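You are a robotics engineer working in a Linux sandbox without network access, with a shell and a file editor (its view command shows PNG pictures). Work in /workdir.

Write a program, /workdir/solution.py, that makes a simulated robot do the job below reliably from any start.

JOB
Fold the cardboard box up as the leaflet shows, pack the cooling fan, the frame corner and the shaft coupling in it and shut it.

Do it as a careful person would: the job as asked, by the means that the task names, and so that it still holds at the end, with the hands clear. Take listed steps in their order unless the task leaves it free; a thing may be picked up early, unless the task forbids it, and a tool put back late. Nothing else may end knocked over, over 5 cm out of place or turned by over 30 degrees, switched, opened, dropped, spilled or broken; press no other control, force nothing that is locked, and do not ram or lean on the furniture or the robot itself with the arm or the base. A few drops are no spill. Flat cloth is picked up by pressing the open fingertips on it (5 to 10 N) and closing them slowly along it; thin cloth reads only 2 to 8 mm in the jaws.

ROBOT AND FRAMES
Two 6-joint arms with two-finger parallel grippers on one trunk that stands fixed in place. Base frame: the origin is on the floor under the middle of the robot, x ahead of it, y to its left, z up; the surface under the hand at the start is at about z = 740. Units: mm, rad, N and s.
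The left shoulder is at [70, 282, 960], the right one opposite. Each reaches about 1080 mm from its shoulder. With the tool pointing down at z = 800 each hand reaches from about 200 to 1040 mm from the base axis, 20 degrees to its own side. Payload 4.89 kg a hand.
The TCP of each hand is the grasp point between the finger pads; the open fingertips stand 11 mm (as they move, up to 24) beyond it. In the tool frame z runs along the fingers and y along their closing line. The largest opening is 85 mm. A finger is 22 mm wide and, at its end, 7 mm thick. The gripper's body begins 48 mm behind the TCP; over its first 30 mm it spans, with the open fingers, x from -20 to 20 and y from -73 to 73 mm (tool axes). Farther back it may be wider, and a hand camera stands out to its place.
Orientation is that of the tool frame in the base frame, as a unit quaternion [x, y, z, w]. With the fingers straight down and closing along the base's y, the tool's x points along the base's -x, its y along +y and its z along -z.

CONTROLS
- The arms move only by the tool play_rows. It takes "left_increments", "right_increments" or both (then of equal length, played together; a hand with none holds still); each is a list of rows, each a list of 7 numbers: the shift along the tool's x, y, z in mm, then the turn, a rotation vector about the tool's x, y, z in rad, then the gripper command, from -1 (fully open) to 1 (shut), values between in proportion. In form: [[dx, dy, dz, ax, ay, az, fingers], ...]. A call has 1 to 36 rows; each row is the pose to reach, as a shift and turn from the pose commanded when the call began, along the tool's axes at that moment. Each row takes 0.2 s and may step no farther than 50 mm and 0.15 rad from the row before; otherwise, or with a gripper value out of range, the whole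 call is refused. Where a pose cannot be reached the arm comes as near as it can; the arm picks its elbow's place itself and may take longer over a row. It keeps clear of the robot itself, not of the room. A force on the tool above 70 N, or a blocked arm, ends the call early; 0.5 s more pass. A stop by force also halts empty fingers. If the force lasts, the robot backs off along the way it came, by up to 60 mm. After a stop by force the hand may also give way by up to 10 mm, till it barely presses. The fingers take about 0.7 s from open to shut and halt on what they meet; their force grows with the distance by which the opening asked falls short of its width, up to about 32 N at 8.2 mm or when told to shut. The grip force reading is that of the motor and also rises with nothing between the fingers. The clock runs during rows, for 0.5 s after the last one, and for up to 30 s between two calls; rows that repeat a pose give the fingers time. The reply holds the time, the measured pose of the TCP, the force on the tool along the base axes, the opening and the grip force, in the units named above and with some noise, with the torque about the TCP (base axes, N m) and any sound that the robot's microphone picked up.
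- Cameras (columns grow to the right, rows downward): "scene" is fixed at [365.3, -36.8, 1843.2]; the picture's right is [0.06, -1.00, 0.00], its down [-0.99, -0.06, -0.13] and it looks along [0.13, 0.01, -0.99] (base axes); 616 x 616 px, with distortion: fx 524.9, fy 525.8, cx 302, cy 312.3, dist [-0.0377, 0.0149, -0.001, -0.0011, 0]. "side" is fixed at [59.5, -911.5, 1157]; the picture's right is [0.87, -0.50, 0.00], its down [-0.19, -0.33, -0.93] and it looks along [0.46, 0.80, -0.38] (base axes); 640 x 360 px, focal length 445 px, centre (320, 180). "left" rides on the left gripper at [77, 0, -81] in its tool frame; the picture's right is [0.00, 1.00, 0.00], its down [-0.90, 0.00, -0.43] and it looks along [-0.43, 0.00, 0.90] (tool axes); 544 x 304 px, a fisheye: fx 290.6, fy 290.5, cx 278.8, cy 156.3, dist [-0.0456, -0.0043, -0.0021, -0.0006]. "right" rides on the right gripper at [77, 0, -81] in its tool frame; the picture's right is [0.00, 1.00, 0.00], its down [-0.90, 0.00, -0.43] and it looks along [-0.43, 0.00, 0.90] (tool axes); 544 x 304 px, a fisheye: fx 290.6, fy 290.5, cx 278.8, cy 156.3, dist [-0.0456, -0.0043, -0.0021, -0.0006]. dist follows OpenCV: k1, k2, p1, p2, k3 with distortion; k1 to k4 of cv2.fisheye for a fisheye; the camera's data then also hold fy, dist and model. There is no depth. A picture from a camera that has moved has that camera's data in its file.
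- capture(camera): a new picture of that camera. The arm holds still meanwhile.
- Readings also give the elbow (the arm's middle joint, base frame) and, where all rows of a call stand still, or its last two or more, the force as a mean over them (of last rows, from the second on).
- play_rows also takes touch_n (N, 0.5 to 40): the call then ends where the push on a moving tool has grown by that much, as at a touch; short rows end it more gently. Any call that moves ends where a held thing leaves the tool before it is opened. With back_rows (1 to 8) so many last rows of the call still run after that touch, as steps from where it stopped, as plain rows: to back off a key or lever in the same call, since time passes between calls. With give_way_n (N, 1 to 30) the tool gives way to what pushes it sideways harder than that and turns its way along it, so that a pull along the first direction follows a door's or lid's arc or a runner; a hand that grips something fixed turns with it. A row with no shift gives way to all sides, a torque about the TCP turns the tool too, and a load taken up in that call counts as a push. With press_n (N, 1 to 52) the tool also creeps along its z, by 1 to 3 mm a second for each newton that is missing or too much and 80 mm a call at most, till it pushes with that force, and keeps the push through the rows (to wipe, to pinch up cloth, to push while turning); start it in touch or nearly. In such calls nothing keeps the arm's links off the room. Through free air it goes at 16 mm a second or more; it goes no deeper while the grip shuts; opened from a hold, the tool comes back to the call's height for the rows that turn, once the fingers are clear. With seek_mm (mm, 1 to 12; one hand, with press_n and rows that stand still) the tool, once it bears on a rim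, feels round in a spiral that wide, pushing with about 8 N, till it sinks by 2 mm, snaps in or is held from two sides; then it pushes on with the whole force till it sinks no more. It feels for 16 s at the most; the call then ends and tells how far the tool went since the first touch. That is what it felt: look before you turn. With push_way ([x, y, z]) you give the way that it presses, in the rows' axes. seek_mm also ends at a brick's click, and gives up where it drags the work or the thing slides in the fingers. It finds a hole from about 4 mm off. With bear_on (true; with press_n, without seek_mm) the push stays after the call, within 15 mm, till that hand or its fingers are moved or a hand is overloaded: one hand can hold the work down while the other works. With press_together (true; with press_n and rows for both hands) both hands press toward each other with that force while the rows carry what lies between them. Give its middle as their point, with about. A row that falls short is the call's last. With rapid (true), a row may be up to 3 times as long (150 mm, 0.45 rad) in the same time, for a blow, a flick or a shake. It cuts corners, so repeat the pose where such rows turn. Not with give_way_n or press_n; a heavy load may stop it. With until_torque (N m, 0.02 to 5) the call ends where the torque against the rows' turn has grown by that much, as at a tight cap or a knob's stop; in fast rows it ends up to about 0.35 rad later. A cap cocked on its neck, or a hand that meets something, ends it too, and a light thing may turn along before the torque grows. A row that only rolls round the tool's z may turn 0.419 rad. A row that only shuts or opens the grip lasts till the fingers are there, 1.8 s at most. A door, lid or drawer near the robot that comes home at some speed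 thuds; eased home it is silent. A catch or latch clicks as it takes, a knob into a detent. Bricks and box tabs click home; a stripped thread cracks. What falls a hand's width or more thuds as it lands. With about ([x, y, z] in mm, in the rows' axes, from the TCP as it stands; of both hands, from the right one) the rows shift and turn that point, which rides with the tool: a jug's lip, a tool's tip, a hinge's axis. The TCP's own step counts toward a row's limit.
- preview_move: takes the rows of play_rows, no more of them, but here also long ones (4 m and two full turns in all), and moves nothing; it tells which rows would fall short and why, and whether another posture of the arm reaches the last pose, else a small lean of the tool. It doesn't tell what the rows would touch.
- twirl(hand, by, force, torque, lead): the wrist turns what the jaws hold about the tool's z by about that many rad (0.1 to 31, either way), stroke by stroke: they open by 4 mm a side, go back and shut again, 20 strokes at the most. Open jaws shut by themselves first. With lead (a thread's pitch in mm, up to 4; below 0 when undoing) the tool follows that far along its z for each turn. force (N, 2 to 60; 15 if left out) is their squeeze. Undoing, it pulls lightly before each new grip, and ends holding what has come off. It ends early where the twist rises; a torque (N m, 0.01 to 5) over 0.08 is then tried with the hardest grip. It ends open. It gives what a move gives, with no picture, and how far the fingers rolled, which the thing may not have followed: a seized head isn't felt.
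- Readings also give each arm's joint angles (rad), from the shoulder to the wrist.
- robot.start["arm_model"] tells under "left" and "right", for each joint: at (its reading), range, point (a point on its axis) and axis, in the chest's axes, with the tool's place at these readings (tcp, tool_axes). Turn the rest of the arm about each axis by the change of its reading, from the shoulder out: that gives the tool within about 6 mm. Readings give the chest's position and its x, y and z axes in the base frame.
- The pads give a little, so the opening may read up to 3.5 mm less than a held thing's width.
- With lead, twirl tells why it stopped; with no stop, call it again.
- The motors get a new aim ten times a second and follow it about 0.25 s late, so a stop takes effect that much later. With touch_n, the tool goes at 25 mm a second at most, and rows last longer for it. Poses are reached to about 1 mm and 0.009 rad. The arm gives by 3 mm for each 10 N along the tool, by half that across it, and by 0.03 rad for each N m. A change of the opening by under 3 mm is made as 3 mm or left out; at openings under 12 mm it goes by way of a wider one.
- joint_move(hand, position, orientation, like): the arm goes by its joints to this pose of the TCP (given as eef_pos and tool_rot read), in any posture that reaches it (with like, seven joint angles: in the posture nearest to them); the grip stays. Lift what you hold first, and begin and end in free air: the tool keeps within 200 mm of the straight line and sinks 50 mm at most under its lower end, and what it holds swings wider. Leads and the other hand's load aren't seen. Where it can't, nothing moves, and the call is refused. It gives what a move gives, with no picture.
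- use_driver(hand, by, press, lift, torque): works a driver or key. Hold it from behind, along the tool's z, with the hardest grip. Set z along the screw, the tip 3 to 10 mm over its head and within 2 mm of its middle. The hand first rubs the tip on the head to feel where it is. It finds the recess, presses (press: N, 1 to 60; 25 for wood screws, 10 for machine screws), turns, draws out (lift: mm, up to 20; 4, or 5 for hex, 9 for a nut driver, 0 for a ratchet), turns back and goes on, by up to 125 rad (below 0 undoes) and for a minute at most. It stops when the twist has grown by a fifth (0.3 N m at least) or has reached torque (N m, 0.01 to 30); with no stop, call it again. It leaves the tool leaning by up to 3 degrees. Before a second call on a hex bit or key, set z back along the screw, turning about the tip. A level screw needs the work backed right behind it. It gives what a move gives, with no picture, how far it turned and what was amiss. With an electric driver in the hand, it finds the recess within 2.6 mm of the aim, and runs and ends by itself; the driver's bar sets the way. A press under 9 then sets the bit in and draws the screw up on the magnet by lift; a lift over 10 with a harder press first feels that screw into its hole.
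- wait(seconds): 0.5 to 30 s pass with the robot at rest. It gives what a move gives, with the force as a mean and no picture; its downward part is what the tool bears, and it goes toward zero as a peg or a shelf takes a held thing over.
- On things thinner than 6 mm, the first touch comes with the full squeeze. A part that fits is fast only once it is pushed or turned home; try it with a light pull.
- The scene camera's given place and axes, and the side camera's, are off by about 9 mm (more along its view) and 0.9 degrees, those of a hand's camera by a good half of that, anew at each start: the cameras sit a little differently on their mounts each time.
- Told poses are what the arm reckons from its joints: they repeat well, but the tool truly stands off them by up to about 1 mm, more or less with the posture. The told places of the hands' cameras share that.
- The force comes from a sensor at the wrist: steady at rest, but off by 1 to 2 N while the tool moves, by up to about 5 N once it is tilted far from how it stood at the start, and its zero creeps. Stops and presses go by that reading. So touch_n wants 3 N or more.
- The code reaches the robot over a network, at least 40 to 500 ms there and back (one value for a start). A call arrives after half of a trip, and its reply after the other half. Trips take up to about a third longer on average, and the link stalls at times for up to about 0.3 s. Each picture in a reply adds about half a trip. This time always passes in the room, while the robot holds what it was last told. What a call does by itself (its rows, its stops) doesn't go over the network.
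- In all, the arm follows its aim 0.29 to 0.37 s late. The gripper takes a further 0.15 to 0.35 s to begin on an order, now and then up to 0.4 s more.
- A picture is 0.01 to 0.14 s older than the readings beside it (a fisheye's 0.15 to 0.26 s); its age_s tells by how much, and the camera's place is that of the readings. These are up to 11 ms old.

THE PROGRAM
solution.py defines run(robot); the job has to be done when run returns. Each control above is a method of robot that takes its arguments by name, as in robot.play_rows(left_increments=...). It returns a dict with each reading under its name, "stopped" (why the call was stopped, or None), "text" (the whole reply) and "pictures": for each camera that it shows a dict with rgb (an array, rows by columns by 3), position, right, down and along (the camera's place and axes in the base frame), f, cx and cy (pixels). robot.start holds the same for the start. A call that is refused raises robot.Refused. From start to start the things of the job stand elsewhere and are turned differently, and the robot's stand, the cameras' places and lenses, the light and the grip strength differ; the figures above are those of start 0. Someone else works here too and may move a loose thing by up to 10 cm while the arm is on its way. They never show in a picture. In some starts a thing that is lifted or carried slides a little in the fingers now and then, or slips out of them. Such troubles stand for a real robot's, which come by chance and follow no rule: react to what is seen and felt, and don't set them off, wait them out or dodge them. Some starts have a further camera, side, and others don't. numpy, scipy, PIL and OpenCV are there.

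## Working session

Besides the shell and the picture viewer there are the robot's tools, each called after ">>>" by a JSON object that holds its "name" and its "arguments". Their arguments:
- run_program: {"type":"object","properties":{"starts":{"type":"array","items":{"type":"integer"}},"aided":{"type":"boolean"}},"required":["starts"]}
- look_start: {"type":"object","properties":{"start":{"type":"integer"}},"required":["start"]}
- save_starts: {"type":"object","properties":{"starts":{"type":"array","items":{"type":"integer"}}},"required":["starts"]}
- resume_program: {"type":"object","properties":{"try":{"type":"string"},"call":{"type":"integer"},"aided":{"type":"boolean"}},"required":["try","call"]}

Start 0 reads:
time_s: 0.0
left_eef_pos: [679.8, 332.6, 985.0]
left_tool_rot: [0.0, 1.0, 0.0, 0.0]
left_contact_force: [0.0, 0.0, 0.0]
left_wrist_torque: [0.0, 0.0, 0.0]
left_width: 85.0
left_grip_force: 0.0
left_joint angles: [-0.077, 0.342, 0.0, 1.576, 1.918, 1.571, -0.077]
left_elbow: [202.9, 423.9, 1359.7]
right_eef_pos: [620.1, -209.7, 1068.0]
right_tool_rot: [0.0, 1.0, 0.0, 0.0]
right_contact_force: [0.0, 0.0, 0.0]
right_wrist_torque: [0.0, 0.0, 0.0]
right_width: 85.0
right_grip_force: 0.0
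right_joint angles: [0.134, 0.229, 0.0, 1.506, 1.735, 1.571, 0.134]
right_elbow: [155.0, -400.0, 1373.8]
chest position: [-0.0, 0.1, 960.0]
chest axes: [[1.0, 0.0, 0.0], [0.0, 1.0, 0.0], [0.0, 0.0, 1.0]]
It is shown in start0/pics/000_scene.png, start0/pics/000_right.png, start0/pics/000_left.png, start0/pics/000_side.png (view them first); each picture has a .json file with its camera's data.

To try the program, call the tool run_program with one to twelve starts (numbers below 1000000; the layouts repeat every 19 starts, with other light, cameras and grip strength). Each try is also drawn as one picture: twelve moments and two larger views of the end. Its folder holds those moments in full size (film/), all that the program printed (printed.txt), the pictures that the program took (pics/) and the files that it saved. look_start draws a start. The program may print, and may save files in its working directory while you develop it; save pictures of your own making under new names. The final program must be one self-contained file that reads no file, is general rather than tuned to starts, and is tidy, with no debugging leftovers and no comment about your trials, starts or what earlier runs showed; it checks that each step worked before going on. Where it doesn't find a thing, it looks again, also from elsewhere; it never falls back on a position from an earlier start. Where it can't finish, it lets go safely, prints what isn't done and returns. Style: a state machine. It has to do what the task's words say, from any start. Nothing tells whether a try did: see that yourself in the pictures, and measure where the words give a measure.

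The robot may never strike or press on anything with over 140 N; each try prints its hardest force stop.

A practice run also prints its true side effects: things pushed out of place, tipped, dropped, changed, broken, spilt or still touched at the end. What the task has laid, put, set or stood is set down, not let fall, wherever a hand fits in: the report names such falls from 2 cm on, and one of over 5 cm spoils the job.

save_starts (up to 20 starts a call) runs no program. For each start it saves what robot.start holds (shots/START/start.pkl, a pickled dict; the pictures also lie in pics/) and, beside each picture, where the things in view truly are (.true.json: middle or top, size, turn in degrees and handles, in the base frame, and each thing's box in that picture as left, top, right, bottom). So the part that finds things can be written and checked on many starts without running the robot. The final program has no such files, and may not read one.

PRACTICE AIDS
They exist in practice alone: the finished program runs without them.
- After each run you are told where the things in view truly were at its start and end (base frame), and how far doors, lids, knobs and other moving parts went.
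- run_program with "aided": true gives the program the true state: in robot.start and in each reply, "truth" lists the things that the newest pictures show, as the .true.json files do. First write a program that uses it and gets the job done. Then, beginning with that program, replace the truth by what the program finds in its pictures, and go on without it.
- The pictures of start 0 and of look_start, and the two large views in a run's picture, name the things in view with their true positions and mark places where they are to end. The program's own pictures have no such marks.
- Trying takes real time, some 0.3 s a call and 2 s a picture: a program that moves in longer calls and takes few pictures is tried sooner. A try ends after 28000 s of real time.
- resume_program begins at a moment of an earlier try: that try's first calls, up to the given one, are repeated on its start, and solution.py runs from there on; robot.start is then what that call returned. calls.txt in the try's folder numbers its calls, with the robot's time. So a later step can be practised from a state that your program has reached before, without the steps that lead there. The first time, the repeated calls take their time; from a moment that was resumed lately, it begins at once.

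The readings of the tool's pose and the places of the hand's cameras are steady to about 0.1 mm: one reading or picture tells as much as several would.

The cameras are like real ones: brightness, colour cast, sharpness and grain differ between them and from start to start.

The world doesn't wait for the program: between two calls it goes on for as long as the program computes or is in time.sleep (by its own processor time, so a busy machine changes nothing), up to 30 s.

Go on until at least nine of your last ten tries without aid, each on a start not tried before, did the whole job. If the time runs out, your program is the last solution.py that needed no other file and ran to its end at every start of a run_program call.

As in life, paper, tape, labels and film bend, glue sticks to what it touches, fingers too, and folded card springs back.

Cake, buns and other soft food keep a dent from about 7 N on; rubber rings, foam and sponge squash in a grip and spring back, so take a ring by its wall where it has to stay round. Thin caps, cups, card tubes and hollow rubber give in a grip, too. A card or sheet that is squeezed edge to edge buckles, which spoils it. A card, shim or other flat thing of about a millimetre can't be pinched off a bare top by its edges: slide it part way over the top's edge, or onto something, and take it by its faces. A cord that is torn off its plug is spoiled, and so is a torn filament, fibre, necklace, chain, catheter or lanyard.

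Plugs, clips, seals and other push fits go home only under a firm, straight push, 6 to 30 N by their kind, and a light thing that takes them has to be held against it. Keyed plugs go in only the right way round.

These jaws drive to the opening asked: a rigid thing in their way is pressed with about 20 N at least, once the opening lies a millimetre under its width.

```bash
cd /workdir; ls -laR . | head -60; for f in start0/pics/*.json; do echo $f; cat $f; echo; done; nproc; free -g; python3 -c "import cv2, numpy, scipy; print(cv2.__version__, numpy.__version__, scipy.__version__)"
```

```text
.:
total 16
drwxr-xr-x  4 agent agent 4096 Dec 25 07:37 .
drwxr-xr-x 22 root  root  4096 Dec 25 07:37 ..
drwxr-xr-x  2 agent agent 4096 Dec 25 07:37 pics
drwxr-xr-x  3 agent agent 4096 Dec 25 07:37 start0

./pics:
total 8
drwxr-xr-x 2 agent agent 4096 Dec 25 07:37 .
drwxr-xr-x 4 agent agent 4096 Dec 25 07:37 ..

./start0:
total 12
drwxr-xr-x 3 agent agent 4096 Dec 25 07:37 .
drwxr-xr-x 4 agent agent 4096 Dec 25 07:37 ..
drwxr-xr-x 2 agent agent 4096 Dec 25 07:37 pics

./start0/pics:
total 1388
drwxr-xr-x 2 agent agent   4096 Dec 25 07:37 .
drwxr-xr-x 3 agent agent   4096 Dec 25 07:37 ..
-rw-r--r-- 1 agent agent    269 Jan  1  1970 000_left.json
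-rw-r--r-- 1 agent agent 209174 Jan  1  1970 000_left.png
-rw-r--r-- 1 agent agent    273 Jan  1  1970 000_right.json
-rw-r--r-- 1 agent agent 270085 Jan  1  1970 000_right.png
-rw-r--r-- 1 agent agent    273 Jan  1  1970 000_scene.json
-rw-r--r-- 1 agent agent 568358 Jan  1  1970 000_scene.png
-rw-r--r-- 1 agent agent    192 Jan  1  1970 000_side.json
-rw-r--r-- 1 agent agent 341119 Jan  1  1970 000_side.png
start0/pics/000_left.json
{"position": [603.3, 331.9, 1065.5], "right": [0.0, 1.0, -0.0006], "down": [0.9023, 0.0003, 0.4312], "along": [0.4312, -0.0006, -0.9023], "f": 290.6, "cx": 278.8, "cy": 156.3, "fy": 290.5, "dist": [-0.0456, -0.0043, -0.0021, -0.0006], "model": "fisheye", "age_s": 0.21}
start0/pics/000_right.json
{"position": [543.4, -210.0, 1150.0], "right": [0.0005, 1.0, -0.0002], "down": [0.9024, -0.0003, 0.431], "along": [0.431, -0.0004, -0.9024], "f": 290.6, "cx": 278.8, "cy": 156.3, "fy": 290.5, "dist": [-0.0456, -0.0043, -0.0021, -0.0006], "model": "fisheye", "age_s": 0.183}
start0/pics/000_scene.json
{"position": [365.3, -36.8, 1843.2], "right": [0.0637, -0.998, 0.0], "down": [-0.9901, -0.0632, -0.1255], "along": [0.1252, 0.008, -0.9921], "f": 524.9, "cx": 302.0, "cy": 312.3, "fy": 525.8, "dist": [-0.0377, 0.0149, -0.001, -0.0011, 0], "model": "radial", "age_s": 0.077}
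start0/pics/000_side.json
{"position": [59.5, -911.5, 1157.0], "right": [0.866, -0.5, 0.0], "down": [-0.1881, -0.3257, -0.9266], "along": [0.4633, 0.8024, -0.3761], "f": 444.6, "cx": 320.0, "cy": 180.0, "age_s": 0.093}
2
               total        used        free      shared  buff/cache   available
Mem:               3           0           3           0           0           3
Swap:              0           0           0
4.12.0 2.3.5 1.16.1
```

View /workdir/start0/pics/000_scene.png

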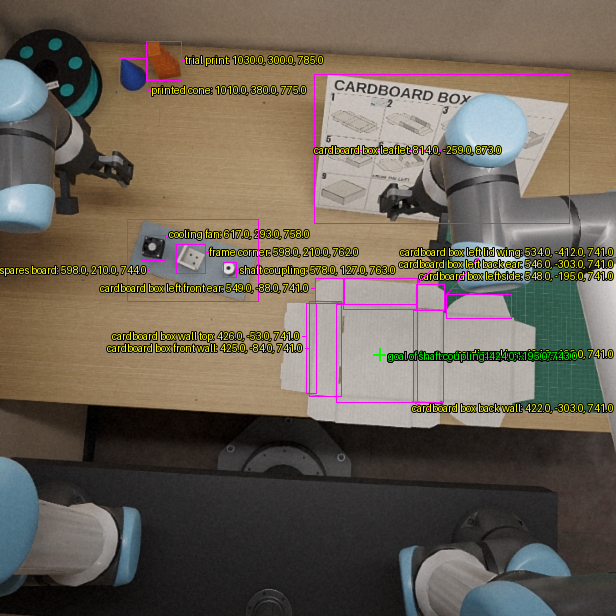

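View /workdir/start0/pics/000_right.png

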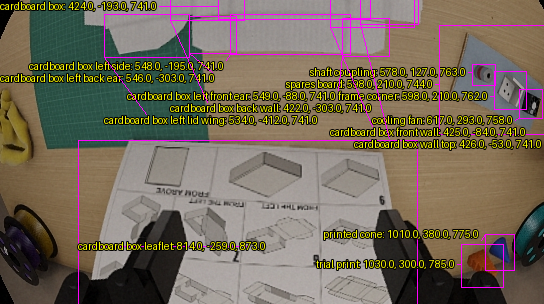

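View /workdir/start0/pics/000_left.png

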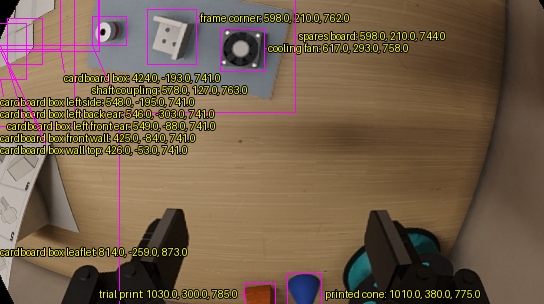

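View /workdir/start0/pics/000_side.png

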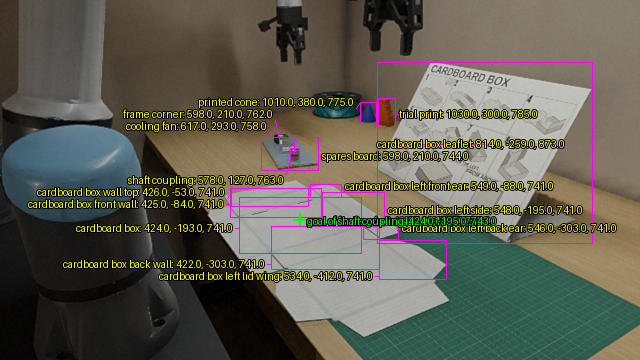

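>>> {"name": "save_starts", "arguments": {"starts": [0,1,2,3,4,5,6,7,8,9,10,11,12,13,14,15,16,17,18]}}

```text
shots/0: start.pkl, pics/000_scene.true.json, pics/000_right.true.json, pics/000_left.true.json, pics/000_side.true.json
shots/1: start.pkl, pics/000_scene.true.json, pics/000_right.true.json, pics/000_left.true.json, pics/000_side.true.json
shots/2: start.pkl, pics/000_scene.true.json, pics/000_right.true.json, pics/000_left.true.json, pics/000_side.true.json
shots/3: start.pkl, pics/000_scene.true.json, pics/000_right.true.json, pics/000_left.true.json, pics/000_side.true.json
shots/4: start.pkl, pics/000_scene.true.json, pics/000_right.true.json, pics/000_left.true.json, pics/000_side.true.json
shots/5: start.pkl, pics/000_scene.true.json, pics/000_right.true.json, pics/000_left.true.json, pics/000_side.true.json
shots/6: start.pkl, pics/000_scene.true.json, pics/000_right.true.json, pics/000_left.true.json, pics/000_side.true.json
shots/7: start.pkl, pics/000_scene.true.json, pics/000_right.true.json, pics/000_left.true.json, pics/000_side.true.json
shots/8: start.pkl, pics/000_scene.true.json, pics/000_right.true.json, pics/000_left.true.json, pics/000_side.true.json
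shots/9: start.pkl, pics/000_scene.true.json, pics/000_right.true.json, pics/000_left.true.json, pics/000_side.true.json
shots/10: start.pkl, pics/000_scene.true.json, pics/000_right.true.json, pics/000_left.true.json, pics/000_side.true.json
shots/11: start.pkl, pics/000_scene.true.json, pics/000_right.true.json, pics/000_left.true.json, pics/000_side.true.json
shots/12: start.pkl, pics/000_scene.true.json, pics/000_right.true.json, pics/000_left.true.json, pics/000_side.true.json
shots/13: start.pkl, pics/000_scene.true.json, pics/000_right.true.json, pics/000_left.true.json, pics/000_side.true.json
shots/14: start.pkl, pics/000_scene.true.json, pics/000_right.true.json, pics/000_left.true.json, pics/000_side.true.json
shots/15: start.pkl, pics/000_scene.true.json, pics/000_right.true.json, pics/000_left.true.json, pics/000_side.true.json
shots/16: start.pkl, pics/000_scene.true.json, pics/000_right.true.json, pics/000_left.true.json, pics/000_side.true.json
shots/17: start.pkl, pics/000_scene.true.json, pics/000_right.true.json, pics/000_left.true.json, pics/000_side.true.json
shots/18: start.pkl, pics/000_scene.true.json, pics/000_right.true.json, pics/000_left.true.json, pics/000_side.true.json
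```

```bash
cd /workdir; ls -R shots/0; cat shots/0/pics/000_scene.true.json; python3 -c "
import pickle
d=pickle.load(open('shots/0/start.pkl','rb'))
for k,v in d.items():
    if k=='pictures':
        for c,p in v.items(): print(c,{a:(b.shape if hasattr(b,'shape') and b.ndim>1 else b) for a,b in p.items()})
    else: print(k,repr(v))
"
```

```text
shots/0:
pics
start.pkl

shots/0/pics:
000_left.json
000_left.png
000_left.true.json
000_right.json
000_right.png
000_right.true.json
000_scene.json
000_scene.png
000_scene.true.json
000_side.json
000_side.png
000_side.true.json
{"time_s": 0.0, "things": [{"name": "cardboard box", "centre": [424.0, -193.0, 741.0], "size": [193.0, 163.0, 3.0], "yaw": 179.0, "tilt": 0, "foot_top_z": [740.0, 743.0], "box": [336, 304, 417, 402]}, {"name": "cooling fan", "centre": [617.0, 293.0, 758.0], "size": [40.0, 40.0, 20.0], "yaw": -7.0, "tilt": 0, "foot_top_z": [748.0, 768.0], "box": [141, 235, 165, 260]}, {"name": "cardboard box inside", "top": [424.0, -195.0, 743.0], "size": [166.0, 126.0], "yaw": 179.0}, {"name": "frame corner", "centre": [598.0, 210.0, 762.0], "size": [42.0, 42.0, 28.0], "yaw": -21.0, "tilt": 0, "foot_top_z": [748.0, 776.0], "box": [176, 244, 205, 273]}, {"name": "shaft coupling", "centre": [578.0, 127.0, 763.0], "size": [25.0, 25.0, 30.0], "yaw": -13.0, "tilt": 0, "foot_top_z": [748.0, 778.0], "box": [223, 262, 236, 277]}, {"name": "spares board", "centre": [598.0, 210.0, 744.0], "size": [110.0, 260.0, 8.0], "yaw": -13.0, "tilt": 0, "foot_top_z": [740.0, 748.0], "box": [127, 219, 258, 301]}, {"name": "cardboard box leaflet", "centre": [814.0, -259.0, 873.0], "size": [420.0, 193.0, 265.0], "yaw": -94.0, "tilt": 0, "foot_top_z": [740.0, 1005.0], "box": [314, 74, 569, 223]}, {"name": "cardboard box left side", "centre":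 [548.0, -195.0, 741.0], "moves": "turns", "axis": [-0.01, -1.0, 0.0], "pivot": [520.0, -195.0, 741.0], "now": 0.0, "shut_open": [90.0, 0.0], "box": [343, 278, 417, 309]}, {"name": "cardboard box left back ear", "centre": [546.0, -303.0, 741.0], "handles": [[535.0, -325.0, 741.0]], "moves": "turns", "axis": [-1.0, 0.01, 0.0], "pivot": [547.0, -273.0, 741.0], "now": 0.0, "shut_open": [90.0, 0.0], "box": [416, 284, 444, 310]}, {"name": "cardboard box left front ear", "centre": [549.0, -88.0, 741.0], "handles": [[539.0, -65.0, 741.0]], "moves": "turns", "axis": [1.0, -0.01, 0.0], "pivot": [549.0, -117.0, 741.0], "now": -0.0, "shut_open": [90.0, 0.0], "box": [315, 278, 344, 303]}, {"name": "cardboard box back wall", "centre": [422.0, -303.0, 741.0], "moves": "turns", "axis": [-1.0, 0.01, 0.0], "pivot": [422.0, -275.0, 741.0], "now": -0.0, "shut_open": [90.0, 0.0], "box": [413, 310, 443, 402]}, {"name": "cardboard box left lid wing", "centre": [534.0, -412.0, 741.0], "handles": [[551.0, -425.0, 741.0]], "moves": "turns", "axis": [-0.01, -1.0, 0.0], "pivot": [513.0, -408.0, 741.0], "now": 0.0, "shut_open": [90.0, 0.0], "box": [446, 294, 511, 318]}, {"name": "cardboard box front wall", "centre": [425.0, -84.0, 741.0], "moves": "turns", "axis": [1.0, -0.01, 0.0], "pivot": [425.0, -112.0, 741.0], "now": -0.0, "shut_open": [90.0, 0.0], "box": [309, 301, 341, 396]}, {"name": "printed cone", "centre": [1010.0, 380.0, 775.0], "size": [60.0, 60.0, 70.0], "yaw": -90.0, "tilt": 0, "foot_top_z": [740.0, 810.0], "box": [119, 58, 147, 91]}, {"name": "trial print", "centre": [1030.0, 300.0, 785.0], "size": [50.0, 30.0, 90.0], "yaw": -76.0, "tilt": 0, "foot_top_z": [740.0, 830.0], "box": [146, 41, 181, 80]}, {"name": "cardboard box wall top", "centre": [426.0, -53.0, 741.0], "moves": "turns",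 "axis": [1.0, -0.01, 0.0], "pivot": [426.0, -57.0, 741.0], "now": -0.0, "shut_open": [90.0, 0.0], "box": [306, 303, 316, 393]}]}stopped None
text 'time_s: 0.0\nleft_eef_pos: [679.8, 332.6, 985.0]\nleft_tool_rot: [0.0, 1.0, 0.0, 0.0]\nleft_contact_force: [0.0, 0.0, 0.0]\nleft_wrist_torque: [0.0, 0.0, 0.0]\nleft_width: 85.0\nleft_grip_force: 0.0\nleft_joint angles: [-0.077, 0.342, 0.0, 1.576, 1.918, 1.571, -0.077]\nleft_elbow: [202.9, 423.9, 1359.7]\nright_eef_pos: [620.1, -209.7, 1068.0]\nright_tool_rot: [0.0, 1.0, 0.0, 0.0]\nright_contact_force: [0.0, 0.0, 0.0]\nright_wrist_torque: [0.0, 0.0, 0.0]\nright_width: 85.0\nright_grip_force: 0.0\nright_joint angles: [0.134, 0.229, 0.0, 1.506, 1.735, 1.571, 0.134]\nright_elbow: [155.0, -400.0, 1373.8]\nchest position: [-0.0, 0.1, 960.0]\nchest axes: [[1.0, 0.0, 0.0], [0.0, 1.0, 0.0], [0.0, 0.0, 1.0]]'
time_s 0.0
left_eef_pos [679.8, 332.6, 985.0]
left_tool_rot [0.0, 1.0, 0.0, 0.0]
left_contact_force [0.0, 0.0, 0.0]
left_wrist_torque [0.0, 0.0, 0.0]
left_width 85.0
left_grip_force 0.0
left_joint angles [-0.077, 0.342, 0.0, 1.576, 1.918, 1.571, -0.077]
left_elbow [202.9, 423.9, 1359.7]
right_eef_pos [620.1, -209.7, 1068.0]
right_tool_rot [0.0, 1.0, 0.0, 0.0]
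right_contact_force [0.0, 0.0, 0.0]
right_wrist_torque [0.0, 0.0, 0.0]
right_width 85.0
right_grip_force 0.0
right_joint angles [0.134, 0.229, 0.0, 1.506, 1.735, 1.571, 0.134]
right_elbow [155.0, -400.0, 1373.8]
chest position [-0.0, 0.1, 960.0]
chest axes [[1.0, 0.0, 0.0], [0.0, 1.0, 0.0], [0.0, 0.0, 1.0]]
scene {'position': array([ 365.3,  -36.8, 1843.2]), 'right': array([ 0.0637, -0.998 ,  0.    ]), 'down': array([-0.9901, -0.0632, -0.1255]), 'along': array([ 0.1252,  0.008 , -0.9921]), 'f': 524.9, 'cx': 302.0, 'cy': 312.3, 'fy': 525.8, 'dist': array([-0.0377,  0.0149, -0.001 , -0.0011,  0.    ]), 'model': 'radial', 'age_s': 0.077, 'rgb': (616, 616, 3)}
right {'position': array([ 543.4, -210. , 1150. ]), 'right': array([ 5.e-04,  1.e+00, -2.e-04]), 'down': array([ 9.024e-01, -3.000e-04,  4.310e-01]), 'along': array([ 4.310e-01, -4.000e-04, -9.024e-01]), 'f': 290.6, 'cx': 278.8, 'cy': 156.3, 'fy': 290.5, 'dist': array([-0.0456, -0.0043, -0.0021, -0.0006]), 'model': 'fisheye', 'age_s': 0.183, 'rgb': (304, 544, 3)}
left {'position': array([ 603.3,  331.9, 1065.5]), 'right': array([ 0.e+00,  1.e+00, -6.e-04]), 'down': array([9.023e-01, 3.000e-04, 4.312e-01]), 'along': array([ 4.312e-01, -6.000e-04, -9.023e-01]), 'f': 290.6, 'cx': 278.8, 'cy': 156.3, 'fy': 290.5, 'dist': array([-0.0456, -0.0043, -0.0021, -0.0006]), 'model': 'fisheye', 'age_s': 0.21, 'rgb': (304, 544, 3)}
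side {'position': array([  59.5, -911.5, 1157. ]), 'right': array([ 0.866, -0.5  ,  0.   ]), 'down': array([-0.1881, -0.3257, -0.9266]), 'along': array([ 0.4633,  0.8024, -0.3761]), 'f': 444.6, 'cx': 320.0, 'cy': 180.0, 'age_s': 0.093, 'rgb': (360, 640, 3)}
arm_model {'left': {'at': [-0.0761, 0.34243, 0.0, 1.57568, 1.91847, 1.57045, -0.0761], 'range': [[-2.96706, 2.96706], [-1.65806, 1.95477], [0.0, 0.0], [0.03491, 2.86234], [-1.15192, 4.76475], [-2.96706, 2.96706], [-3.05433, 3.05433]], 'point': [[60.0, 420.0, 0.0], [70.5, 282.4, 0.0], [70.5, 282.4, 0.0], [202.8, 423.9, 400.3], [570.3, 451.8, 266.9], [580.0, 325.2, 266.9], [679.7, 332.8, 167.0]], 'axis': [[0.0, 0.0, -1.0], [-0.0759, 0.9971, 0.0], [0.0, 0.0, 0.0], [-0.0759, 0.9971, 0.0], [0.0759, -0.9971, 0.0], [0.9971, 0.0759, 0.0004], [-0.0004, 0.0003, 1.0]], 'slides': [False, False, False, False, False, False, False], 'tcp': [679.8, 332.7, 24.9], 'tool_axes': [[-1.0, 0.0002, -0.0004], [0.0002, 1.0, -0.0003], [0.0004, -0.0003, -1.0]]}, 'right': {'at': [0.13352, 0.22864, 0.0, 1.50604, 1.73486, 1.57097, 0.13369], 'range': [[-2.96706, 2.96706], [-1.65806, 1.95477], [0.0, 0.0], [0.03491, 2.86234], [-1.15192, 4.76475], [-2.96706, 2.96706], [-3.05433, 3.05433]], 'point': [[60.0, -420.0, 0.0], [41.6, -283.2, 0.0], [41.6, -283.2, 0.0], [154.6, -400.2, 413.9], [537.9, -348.7, 350.0], [521.0, -222.8, 350.0], [620.1, -209.5, 250.0]], 'axis': [[0.0, 0.0, 1.0], [-0.1332, 0.9911, 0.0], [0.0, 0.0, 0.0], [-0.1332, 0.9911, 0.0], [0.1332, -0.9911, 0.0], [-0.9911, -0.1332, -0.0002], [0.0002, -0.0001, -1.0]], 'slides': [False, False, False, False, False, False, False], 'tcp': [620.1, -209.6, 107.9], 'tool_axes': [[-1.0, 0.0001, -0.0002], [0.0001, 1.0, -0.0001], [0.0002, -0.0001, -1.0]]}}
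```

```bash
cd /workdir; mkdir -p tmp; python3 -c "
import json,cv2,numpy as np
for s in range(19):
    t=json.load(open(f'shots/{s}/pics/000_scene.true.json'))['things']
    print(s, [(x['name'],x.get('centre',x.get('top')),x.get('size'),x.get('yaw')) for x in t if 'moves' not in x])
ims=[cv2.imread(f'shots/{s}/pics/000_scene.png') for s in range(19)]
print([i.shape for i in ims])
"
python3 -c "
import cv2,numpy as np
im=cv2.imread('/workdir/shots/0/pics/000_scene.png')
cv2.imwrite('/workdir/tmp/a.png',cv2.resize(im[60:440,250:600],None,fx=3,fy=3,interpolation=cv2.INTER_CUBIC))
"
```

```text
0 [('cardboard box', [424.0, -193.0, 741.0], [193.0, 163.0, 3.0], 179.0), ('cooling fan', [617.0, 293.0, 758.0], [40.0, 40.0, 20.0], -7.0), ('cardboard box inside', [424.0, -195.0, 743.0], [166.0, 126.0], 179.0), ('frame corner', [598.0, 210.0, 762.0], [42.0, 42.0, 28.0], -21.0), ('shaft coupling', [578.0, 127.0, 763.0], [25.0, 25.0, 30.0], -13.0), ('spares board', [598.0, 210.0, 744.0], [110.0, 260.0, 8.0], -13.0), ('cardboard box leaflet', [814.0, -259.0, 873.0], [420.0, 193.0, 265.0], -94.0), ('printed cone', [1010.0, 380.0, 775.0], [60.0, 60.0, 70.0], -90.0), ('trial print', [1030.0, 300.0, 785.0], [50.0, 30.0, 90.0], -76.0)]
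1 [('cardboard box', [445.0, -116.0, 741.0], [193.0, 163.0, 3.0], -160.0), ('cooling fan', [613.0, 142.0, 758.0], [40.0, 40.0, 20.0], -131.0), ('cardboard box inside', [446.0, -117.0, 743.0], [166.0, 126.0], -160.0), ('frame corner', [554.0, 204.0, 762.0], [42.0, 42.0, 28.0], -145.0), ('shaft coupling', [496.0, 266.0, 763.0], [25.0, 25.0, 30.0], -137.0), ('cardboard box leaflet', [807.0, -177.0, 873.0], [420.0, 193.0, 265.0], -74.0), ('spares board', [554.0, 204.0, 744.0], [110.0, 260.0, 8.0], -137.0)]
2 [('cardboard box', [429.0, -149.0, 741.0], [193.0, 163.0, 3.0], -154.0), ('cooling fan', [625.0, 177.0, 758.0], [40.0, 40.0, 20.0], -108.0), ('cardboard box inside', [430.0, -151.0, 743.0], [166.0, 126.0], -154.0), ('frame corner', [547.0, 212.0, 762.0], [42.0, 42.0, 28.0], -122.0), ('shaft coupling', [470.0, 247.0, 763.0], [25.0, 25.0, 30.0], -114.0), ('cardboard box leaflet', [846.0, -54.0, 873.0], [420.0, 193.0, 265.0], -102.0), ('spares board', [547.0, 212.0, 744.0], [110.0, 260.0, 8.0], -114.0)]
3 [('cardboard box', [506.0, -252.0, 741.0], [193.0, 163.0, 3.0], -158.0), ('cooling fan', [594.0, 83.0, 758.0], [40.0, 40.0, 20.0], -142.0), ('cardboard box inside', [507.0, -254.0, 743.0], [166.0, 126.0], -158.0), ('frame corner', [549.0, 155.0, 762.0], [42.0, 42.0, 28.0], -156.0), ('shaft coupling', [504.0, 228.0, 763.0], [25.0, 25.0, 30.0], -148.0), ('spares board', [549.0, 155.0, 744.0], [110.0, 260.0, 8.0], -148.0), ('cardboard box leaflet', [810.0, -258.0, 873.0], [420.0, 193.0, 265.0], -84.0)]
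4 [('cardboard box', [482.0, -260.0, 741.0], [193.0, 163.0, 3.0], 160.0), ('cooling fan', [554.0, 134.0, 758.0], [40.0, 40.0, 20.0], 171.0), ('cardboard box inside', [482.0, -261.0, 743.0], [166.0, 126.0], 160.0), ('frame corner', [575.0, 216.0, 762.0], [42.0, 42.0, 28.0], 157.0), ('shaft coupling', [597.0, 299.0, 763.0], [25.0, 25.0, 30.0], 165.0), ('spares board', [575.0, 216.0, 744.0], [110.0, 260.0, 8.0], 165.0), ('cardboard box leaflet', [891.0, -212.0, 873.0], [420.0, 193.0, 265.0], -101.0)]
5 [('cardboard box', [472.0, -186.0, 741.0], [193.0, 163.0, 3.0], 174.0), ('cooling fan', [669.0, 101.0, 758.0], [40.0, 40.0, 20.0], -134.0), ('cardboard box inside', [472.0, -188.0, 743.0], [166.0, 126.0], 174.0), ('frame corner', [613.0, 166.0, 762.0], [42.0, 42.0, 28.0], -148.0), ('shaft coupling', [558.0, 231.0, 763.0], [25.0, 25.0, 30.0], -140.0), ('cardboard box leaflet', [812.0, -261.0, 873.0], [420.0, 193.0, 265.0], -103.0), ('spares board', [613.0, 166.0, 744.0], [110.0, 260.0, 8.0], -140.0)]
6 [('cardboard box', [456.0, -87.0, 741.0], [193.0, 163.0, 3.0], 150.0), ('cooling fan', [491.0, 194.0, 758.0], [40.0, 40.0, 20.0], -150.0), ('cardboard box inside', [456.0, -88.0, 743.0], [166.0, 126.0], 150.0), ('frame corner', [455.0, 271.0, 762.0], [42.0, 42.0, 28.0], -164.0), ('shaft coupling', [420.0, 348.0, 763.0], [25.0, 25.0, 30.0], -156.0), ('cardboard box leaflet', [809.0, -44.0, 873.0], [420.0, 193.0, 265.0], -96.0), ('spares board', [455.0, 271.0, 744.0], [110.0, 260.0, 8.0], -156.0)]
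7 [('cardboard box', [423.0, -250.0, 741.0], [193.0, 163.0, 3.0], 155.0), ('cooling fan', [356.0, 69.0, 758.0], [40.0, 40.0, 20.0], 140.0), ('cardboard box inside', [423.0, -251.0, 743.0], [166.0, 126.0], 155.0), ('frame corner', [417.0, 128.0, 762.0], [42.0, 42.0, 28.0], 126.0), ('shaft coupling', [478.0, 187.0, 763.0], [25.0, 25.0, 30.0], 134.0), ('cardboard box leaflet', [743.0, -226.0, 873.0], [420.0, 193.0, 265.0], -88.0)]
8 [('cardboard box', [431.0, -305.0, 741.0], [193.0, 163.0, 3.0], -145.0), ('cooling fan', [339.0, 105.0, 758.0], [40.0, 40.0, 20.0], 86.0), ('cardboard box inside', [432.0, -306.0, 743.0], [166.0, 126.0], -145.0), ('frame corner', [422.0, 89.0, 762.0], [42.0, 42.0, 28.0], 72.0), ('shaft coupling', [506.0, 74.0, 763.0], [25.0, 25.0, 30.0], 80.0), ('cardboard box leaflet', [797.0, -274.0, 873.0], [420.0, 193.0, 265.0], -92.0), ('spares board', [422.0, 89.0, 744.0], [110.0, 260.0, 8.0], 80.0)]
9 [('cardboard box', [420.0, -55.0, 741.0], [193.0, 163.0, 3.0], -179.0), ('cooling fan', [543.0, 267.0, 758.0], [40.0, 40.0, 20.0], -118.0), ('cardboard box inside', [420.0, -57.0, 743.0], [166.0, 126.0], -179.0), ('frame corner', [472.0, 315.0, 762.0], [42.0, 42.0, 28.0], -132.0), ('shaft coupling', [402.0, 363.0, 763.0], [25.0, 25.0, 30.0], -124.0), ('cardboard box leaflet', [707.0, -160.0, 873.0], [420.0, 193.0, 265.0], -89.0), ('spares board', [472.0, 315.0, 744.0], [110.0, 260.0, 8.0], -124.0)]
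10 [('cardboard box', [459.0, -273.0, 741.0], [193.0, 163.0, 3.0], -158.0), ('cooling fan', [399.0, 22.0, 758.0], [40.0, 40.0, 20.0], 153.0), ('cardboard box inside', [460.0, -275.0, 743.0], [166.0, 126.0], -158.0), ('frame corner', [446.0, 92.0, 762.0], [42.0, 42.0, 28.0], 139.0), ('shaft coupling', [493.0, 163.0, 763.0], [25.0, 25.0, 30.0], 147.0), ('spares board', [446.0, 92.0, 744.0], [110.0, 260.0, 8.0], 147.0)]
11 [('cardboard box', [382.0, -161.0, 741.0], [193.0, 163.0, 3.0], -170.0), ('cooling fan', [387.0, 141.0, 758.0], [40.0, 40.0, 20.0], 77.0), ('cardboard box inside', [383.0, -163.0, 743.0], [166.0, 126.0], -170.0), ('frame corner', [467.0, 113.0, 762.0], [42.0, 42.0, 28.0], 63.0), ('shaft coupling', [547.0, 85.0, 763.0], [25.0, 25.0, 30.0], 71.0), ('cardboard box leaflet', [739.0, -201.0, 873.0], [420.0, 193.0, 265.0], -87.0), ('spares board', [467.0, 113.0, 744.0], [110.0, 260.0, 8.0], 71.0), ('trial print', [930.0, 250.0, 785.0], [50.0, 30.0, 90.0], -76.0)]
12 [('cardboard box', [397.0, -55.0, 741.0], [193.0, 163.0, 3.0], 179.0), ('cooling fan', [353.0, 381.0, 758.0], [40.0, 40.0, 20.0], 21.0), ('cardboard box inside', [397.0, -57.0, 743.0], [166.0, 126.0], 179.0), ('frame corner', [375.0, 299.0, 762.0], [42.0, 42.0, 28.0], 7.0), ('shaft coupling', [397.0, 216.0, 763.0], [25.0, 25.0, 30.0], 15.0), ('cardboard box leaflet', [778.0, -12.0, 873.0], [420.0, 193.0, 265.0], -96.0), ('spares board', [375.0, 299.0, 744.0], [110.0, 260.0, 8.0], 15.0)]
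13 [('cardboard box', [512.0, -220.0, 741.0], [193.0, 163.0, 3.0], -165.0), ('cooling fan', [727.0, 127.0, 758.0], [40.0, 40.0, 20.0], -74.0), ('cardboard box inside', [512.0, -222.0, 743.0], [166.0, 126.0], -165.0), ('frame corner', [643.0, 112.0, 762.0], [42.0, 42.0, 28.0], -88.0), ('shaft coupling', [559.0, 97.0, 763.0], [25.0, 25.0, 30.0], -80.0), ('spares board', [643.0, 112.0, 744.0], [110.0, 260.0, 8.0], -80.0)]
14 [('cardboard box', [480.0, -55.0, 741.0], [193.0, 163.0, 3.0], -161.0), ('cooling fan', [414.0, 257.0, 758.0], [40.0, 40.0, 20.0], 141.0), ('cardboard box inside', [480.0, -57.0, 743.0], [166.0, 126.0], -161.0), ('frame corner', [474.0, 318.0, 762.0], [42.0, 42.0, 28.0], 127.0), ('shaft coupling', [534.0, 378.0, 763.0], [25.0, 25.0, 30.0], 135.0), ('spares board', [474.0, 318.0, 744.0], [110.0, 260.0, 8.0], 135.0), ('cardboard box leaflet', [825.0, -157.0, 873.0], [420.0, 193.0, 265.0], -96.0)]
15 [('cardboard box', [428.0, -38.0, 741.0], [193.0, 163.0, 3.0], -178.0), ('cooling fan', [650.0, 244.0, 758.0], [40.0, 40.0, 20.0], -102.0), ('cardboard box inside', [428.0, -40.0, 743.0], [166.0, 126.0], -178.0), ('frame corner', [569.0, 271.0, 762.0], [42.0, 42.0, 28.0], -116.0), ('shaft coupling', [488.0, 298.0, 763.0], [25.0, 25.0, 30.0], -108.0), ('spares board', [569.0, 271.0, 744.0], [110.0, 260.0, 8.0], -108.0), ('cardboard box leaflet', [836.0, -138.0, 873.0], [420.0, 193.0, 265.0], -105.0)]
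16 [('cardboard box', [405.0, -161.0, 741.0], [193.0, 163.0, 3.0], 164.0), ('cooling fan', [355.0, 280.0, 758.0], [40.0, 40.0, 20.0], -19.0), ('cardboard box inside', [404.0, -163.0, 743.0], [166.0, 126.0], 164.0), ('frame corner', [319.0, 203.0, 762.0], [42.0, 42.0, 28.0], -33.0), ('shaft coupling', [284.0, 126.0, 763.0], [25.0, 25.0, 30.0], -25.0), ('cardboard box leaflet', [707.0, -95.0, 873.0], [420.0, 193.0, 265.0], -83.0), ('trial print', [930.0, 350.0, 785.0], [50.0, 30.0, 90.0], -76.0), ('printed cone', [910.0, 430.0, 775.0], [60.0, 60.0, 70.0], -90.0), ('teal filament reel', [880.0, 595.0, 773.0], [194.0, 194.0, 66.0], -70.0)]
17 [('cardboard box', [534.0, -306.0, 741.0], [193.0, 163.0, 3.0], 177.0), ('cooling fan', [503.0, 206.0, 758.0], [40.0, 40.0, 20.0], 71.0), ('cardboard box inside', [534.0, -308.0, 743.0], [166.0, 126.0], 177.0), ('frame corner', [580.0, 170.0, 762.0], [42.0, 42.0, 28.0], 57.0), ('shaft coupling', [658.0, 134.0, 763.0], [25.0, 25.0, 30.0], 65.0), ('spares board', [580.0, 170.0, 744.0], [110.0, 260.0, 8.0], 65.0), ('cardboard box leaflet', [821.0, -213.0, 873.0], [420.0, 193.0, 265.0], -92.0)]
18 [('cardboard box', [412.0, -149.0, 741.0], [193.0, 163.0, 3.0], -172.0), ('cooling fan', [339.0, 156.0, 758.0], [40.0, 40.0, 20.0], 108.0), ('cardboard box inside', [412.0, -151.0, 743.0], [166.0, 126.0], -172.0), ('frame corner', [422.0, 173.0, 762.0], [42.0, 42.0, 28.0], 94.0), ('shaft coupling', [505.0, 190.0, 763.0], [25.0, 25.0, 30.0], 102.0), ('cardboard box leaflet', [682.0, -201.0, 873.0], [420.0, 193.0, 265.0], -89.0), ('spares board', [422.0, 173.0, 744.0], [110.0, 260.0, 8.0], 102.0)]
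[(616, 616, 3), (616, 616, 3), (616, 616, 3), (616, 616, 3), (616, 616, 3), (616, 616, 3), (616, 616, 3), (616, 616, 3), (616, 616, 3), (616, 616, 3), (616, 616, 3), (616, 616, 3), (616, 616, 3), (616, 616, 3), (616, 616, 3), (616, 616, 3), (616, 616, 3), (616, 616, 3), (616, 616, 3)]
```

View /workdir/tmp/a.png

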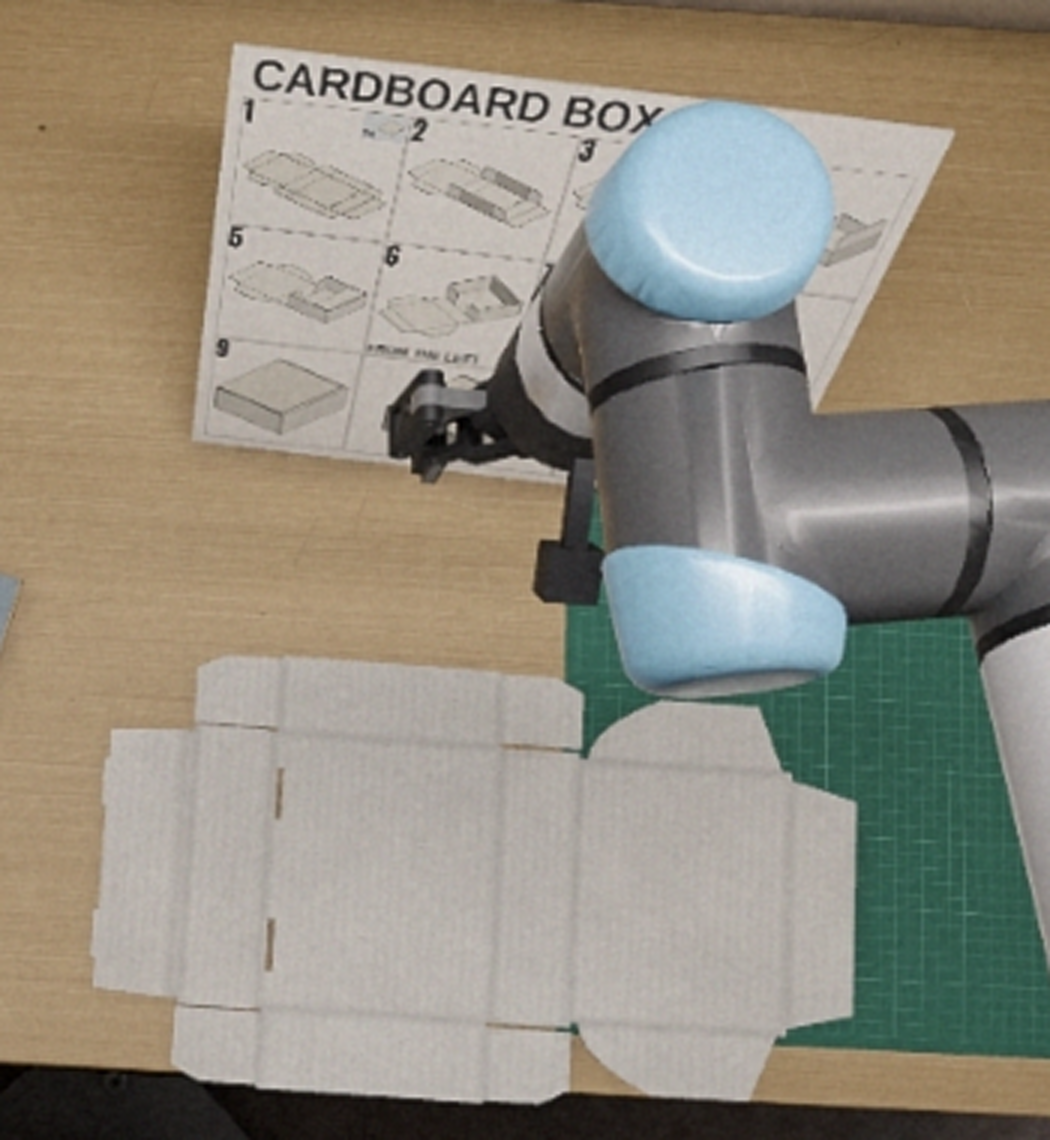

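```bash
cd /workdir; python3 -c "
import cv2,numpy as np
ims=[cv2.imread(f'shots/{s}/pics/000_scene.png') for s in range(19)]
for i,im in enumerate(ims): cv2.putText(im,str(i),(10,30),0,1,(0,255,255),2)
ims.append(ims[0]*0)
for k in range(4):
    sub=ims[k*6:k*6+6]
    while len(sub)<6: sub.append(ims[0]*0)
    cv2.imwrite(f'tmp/m{k}.png',np.vstack([np.hstack(sub[:3]),np.hstack(sub[3:])]))
"; ls shots/*/pics/000_side.png | wc -l
```

```text
19
```

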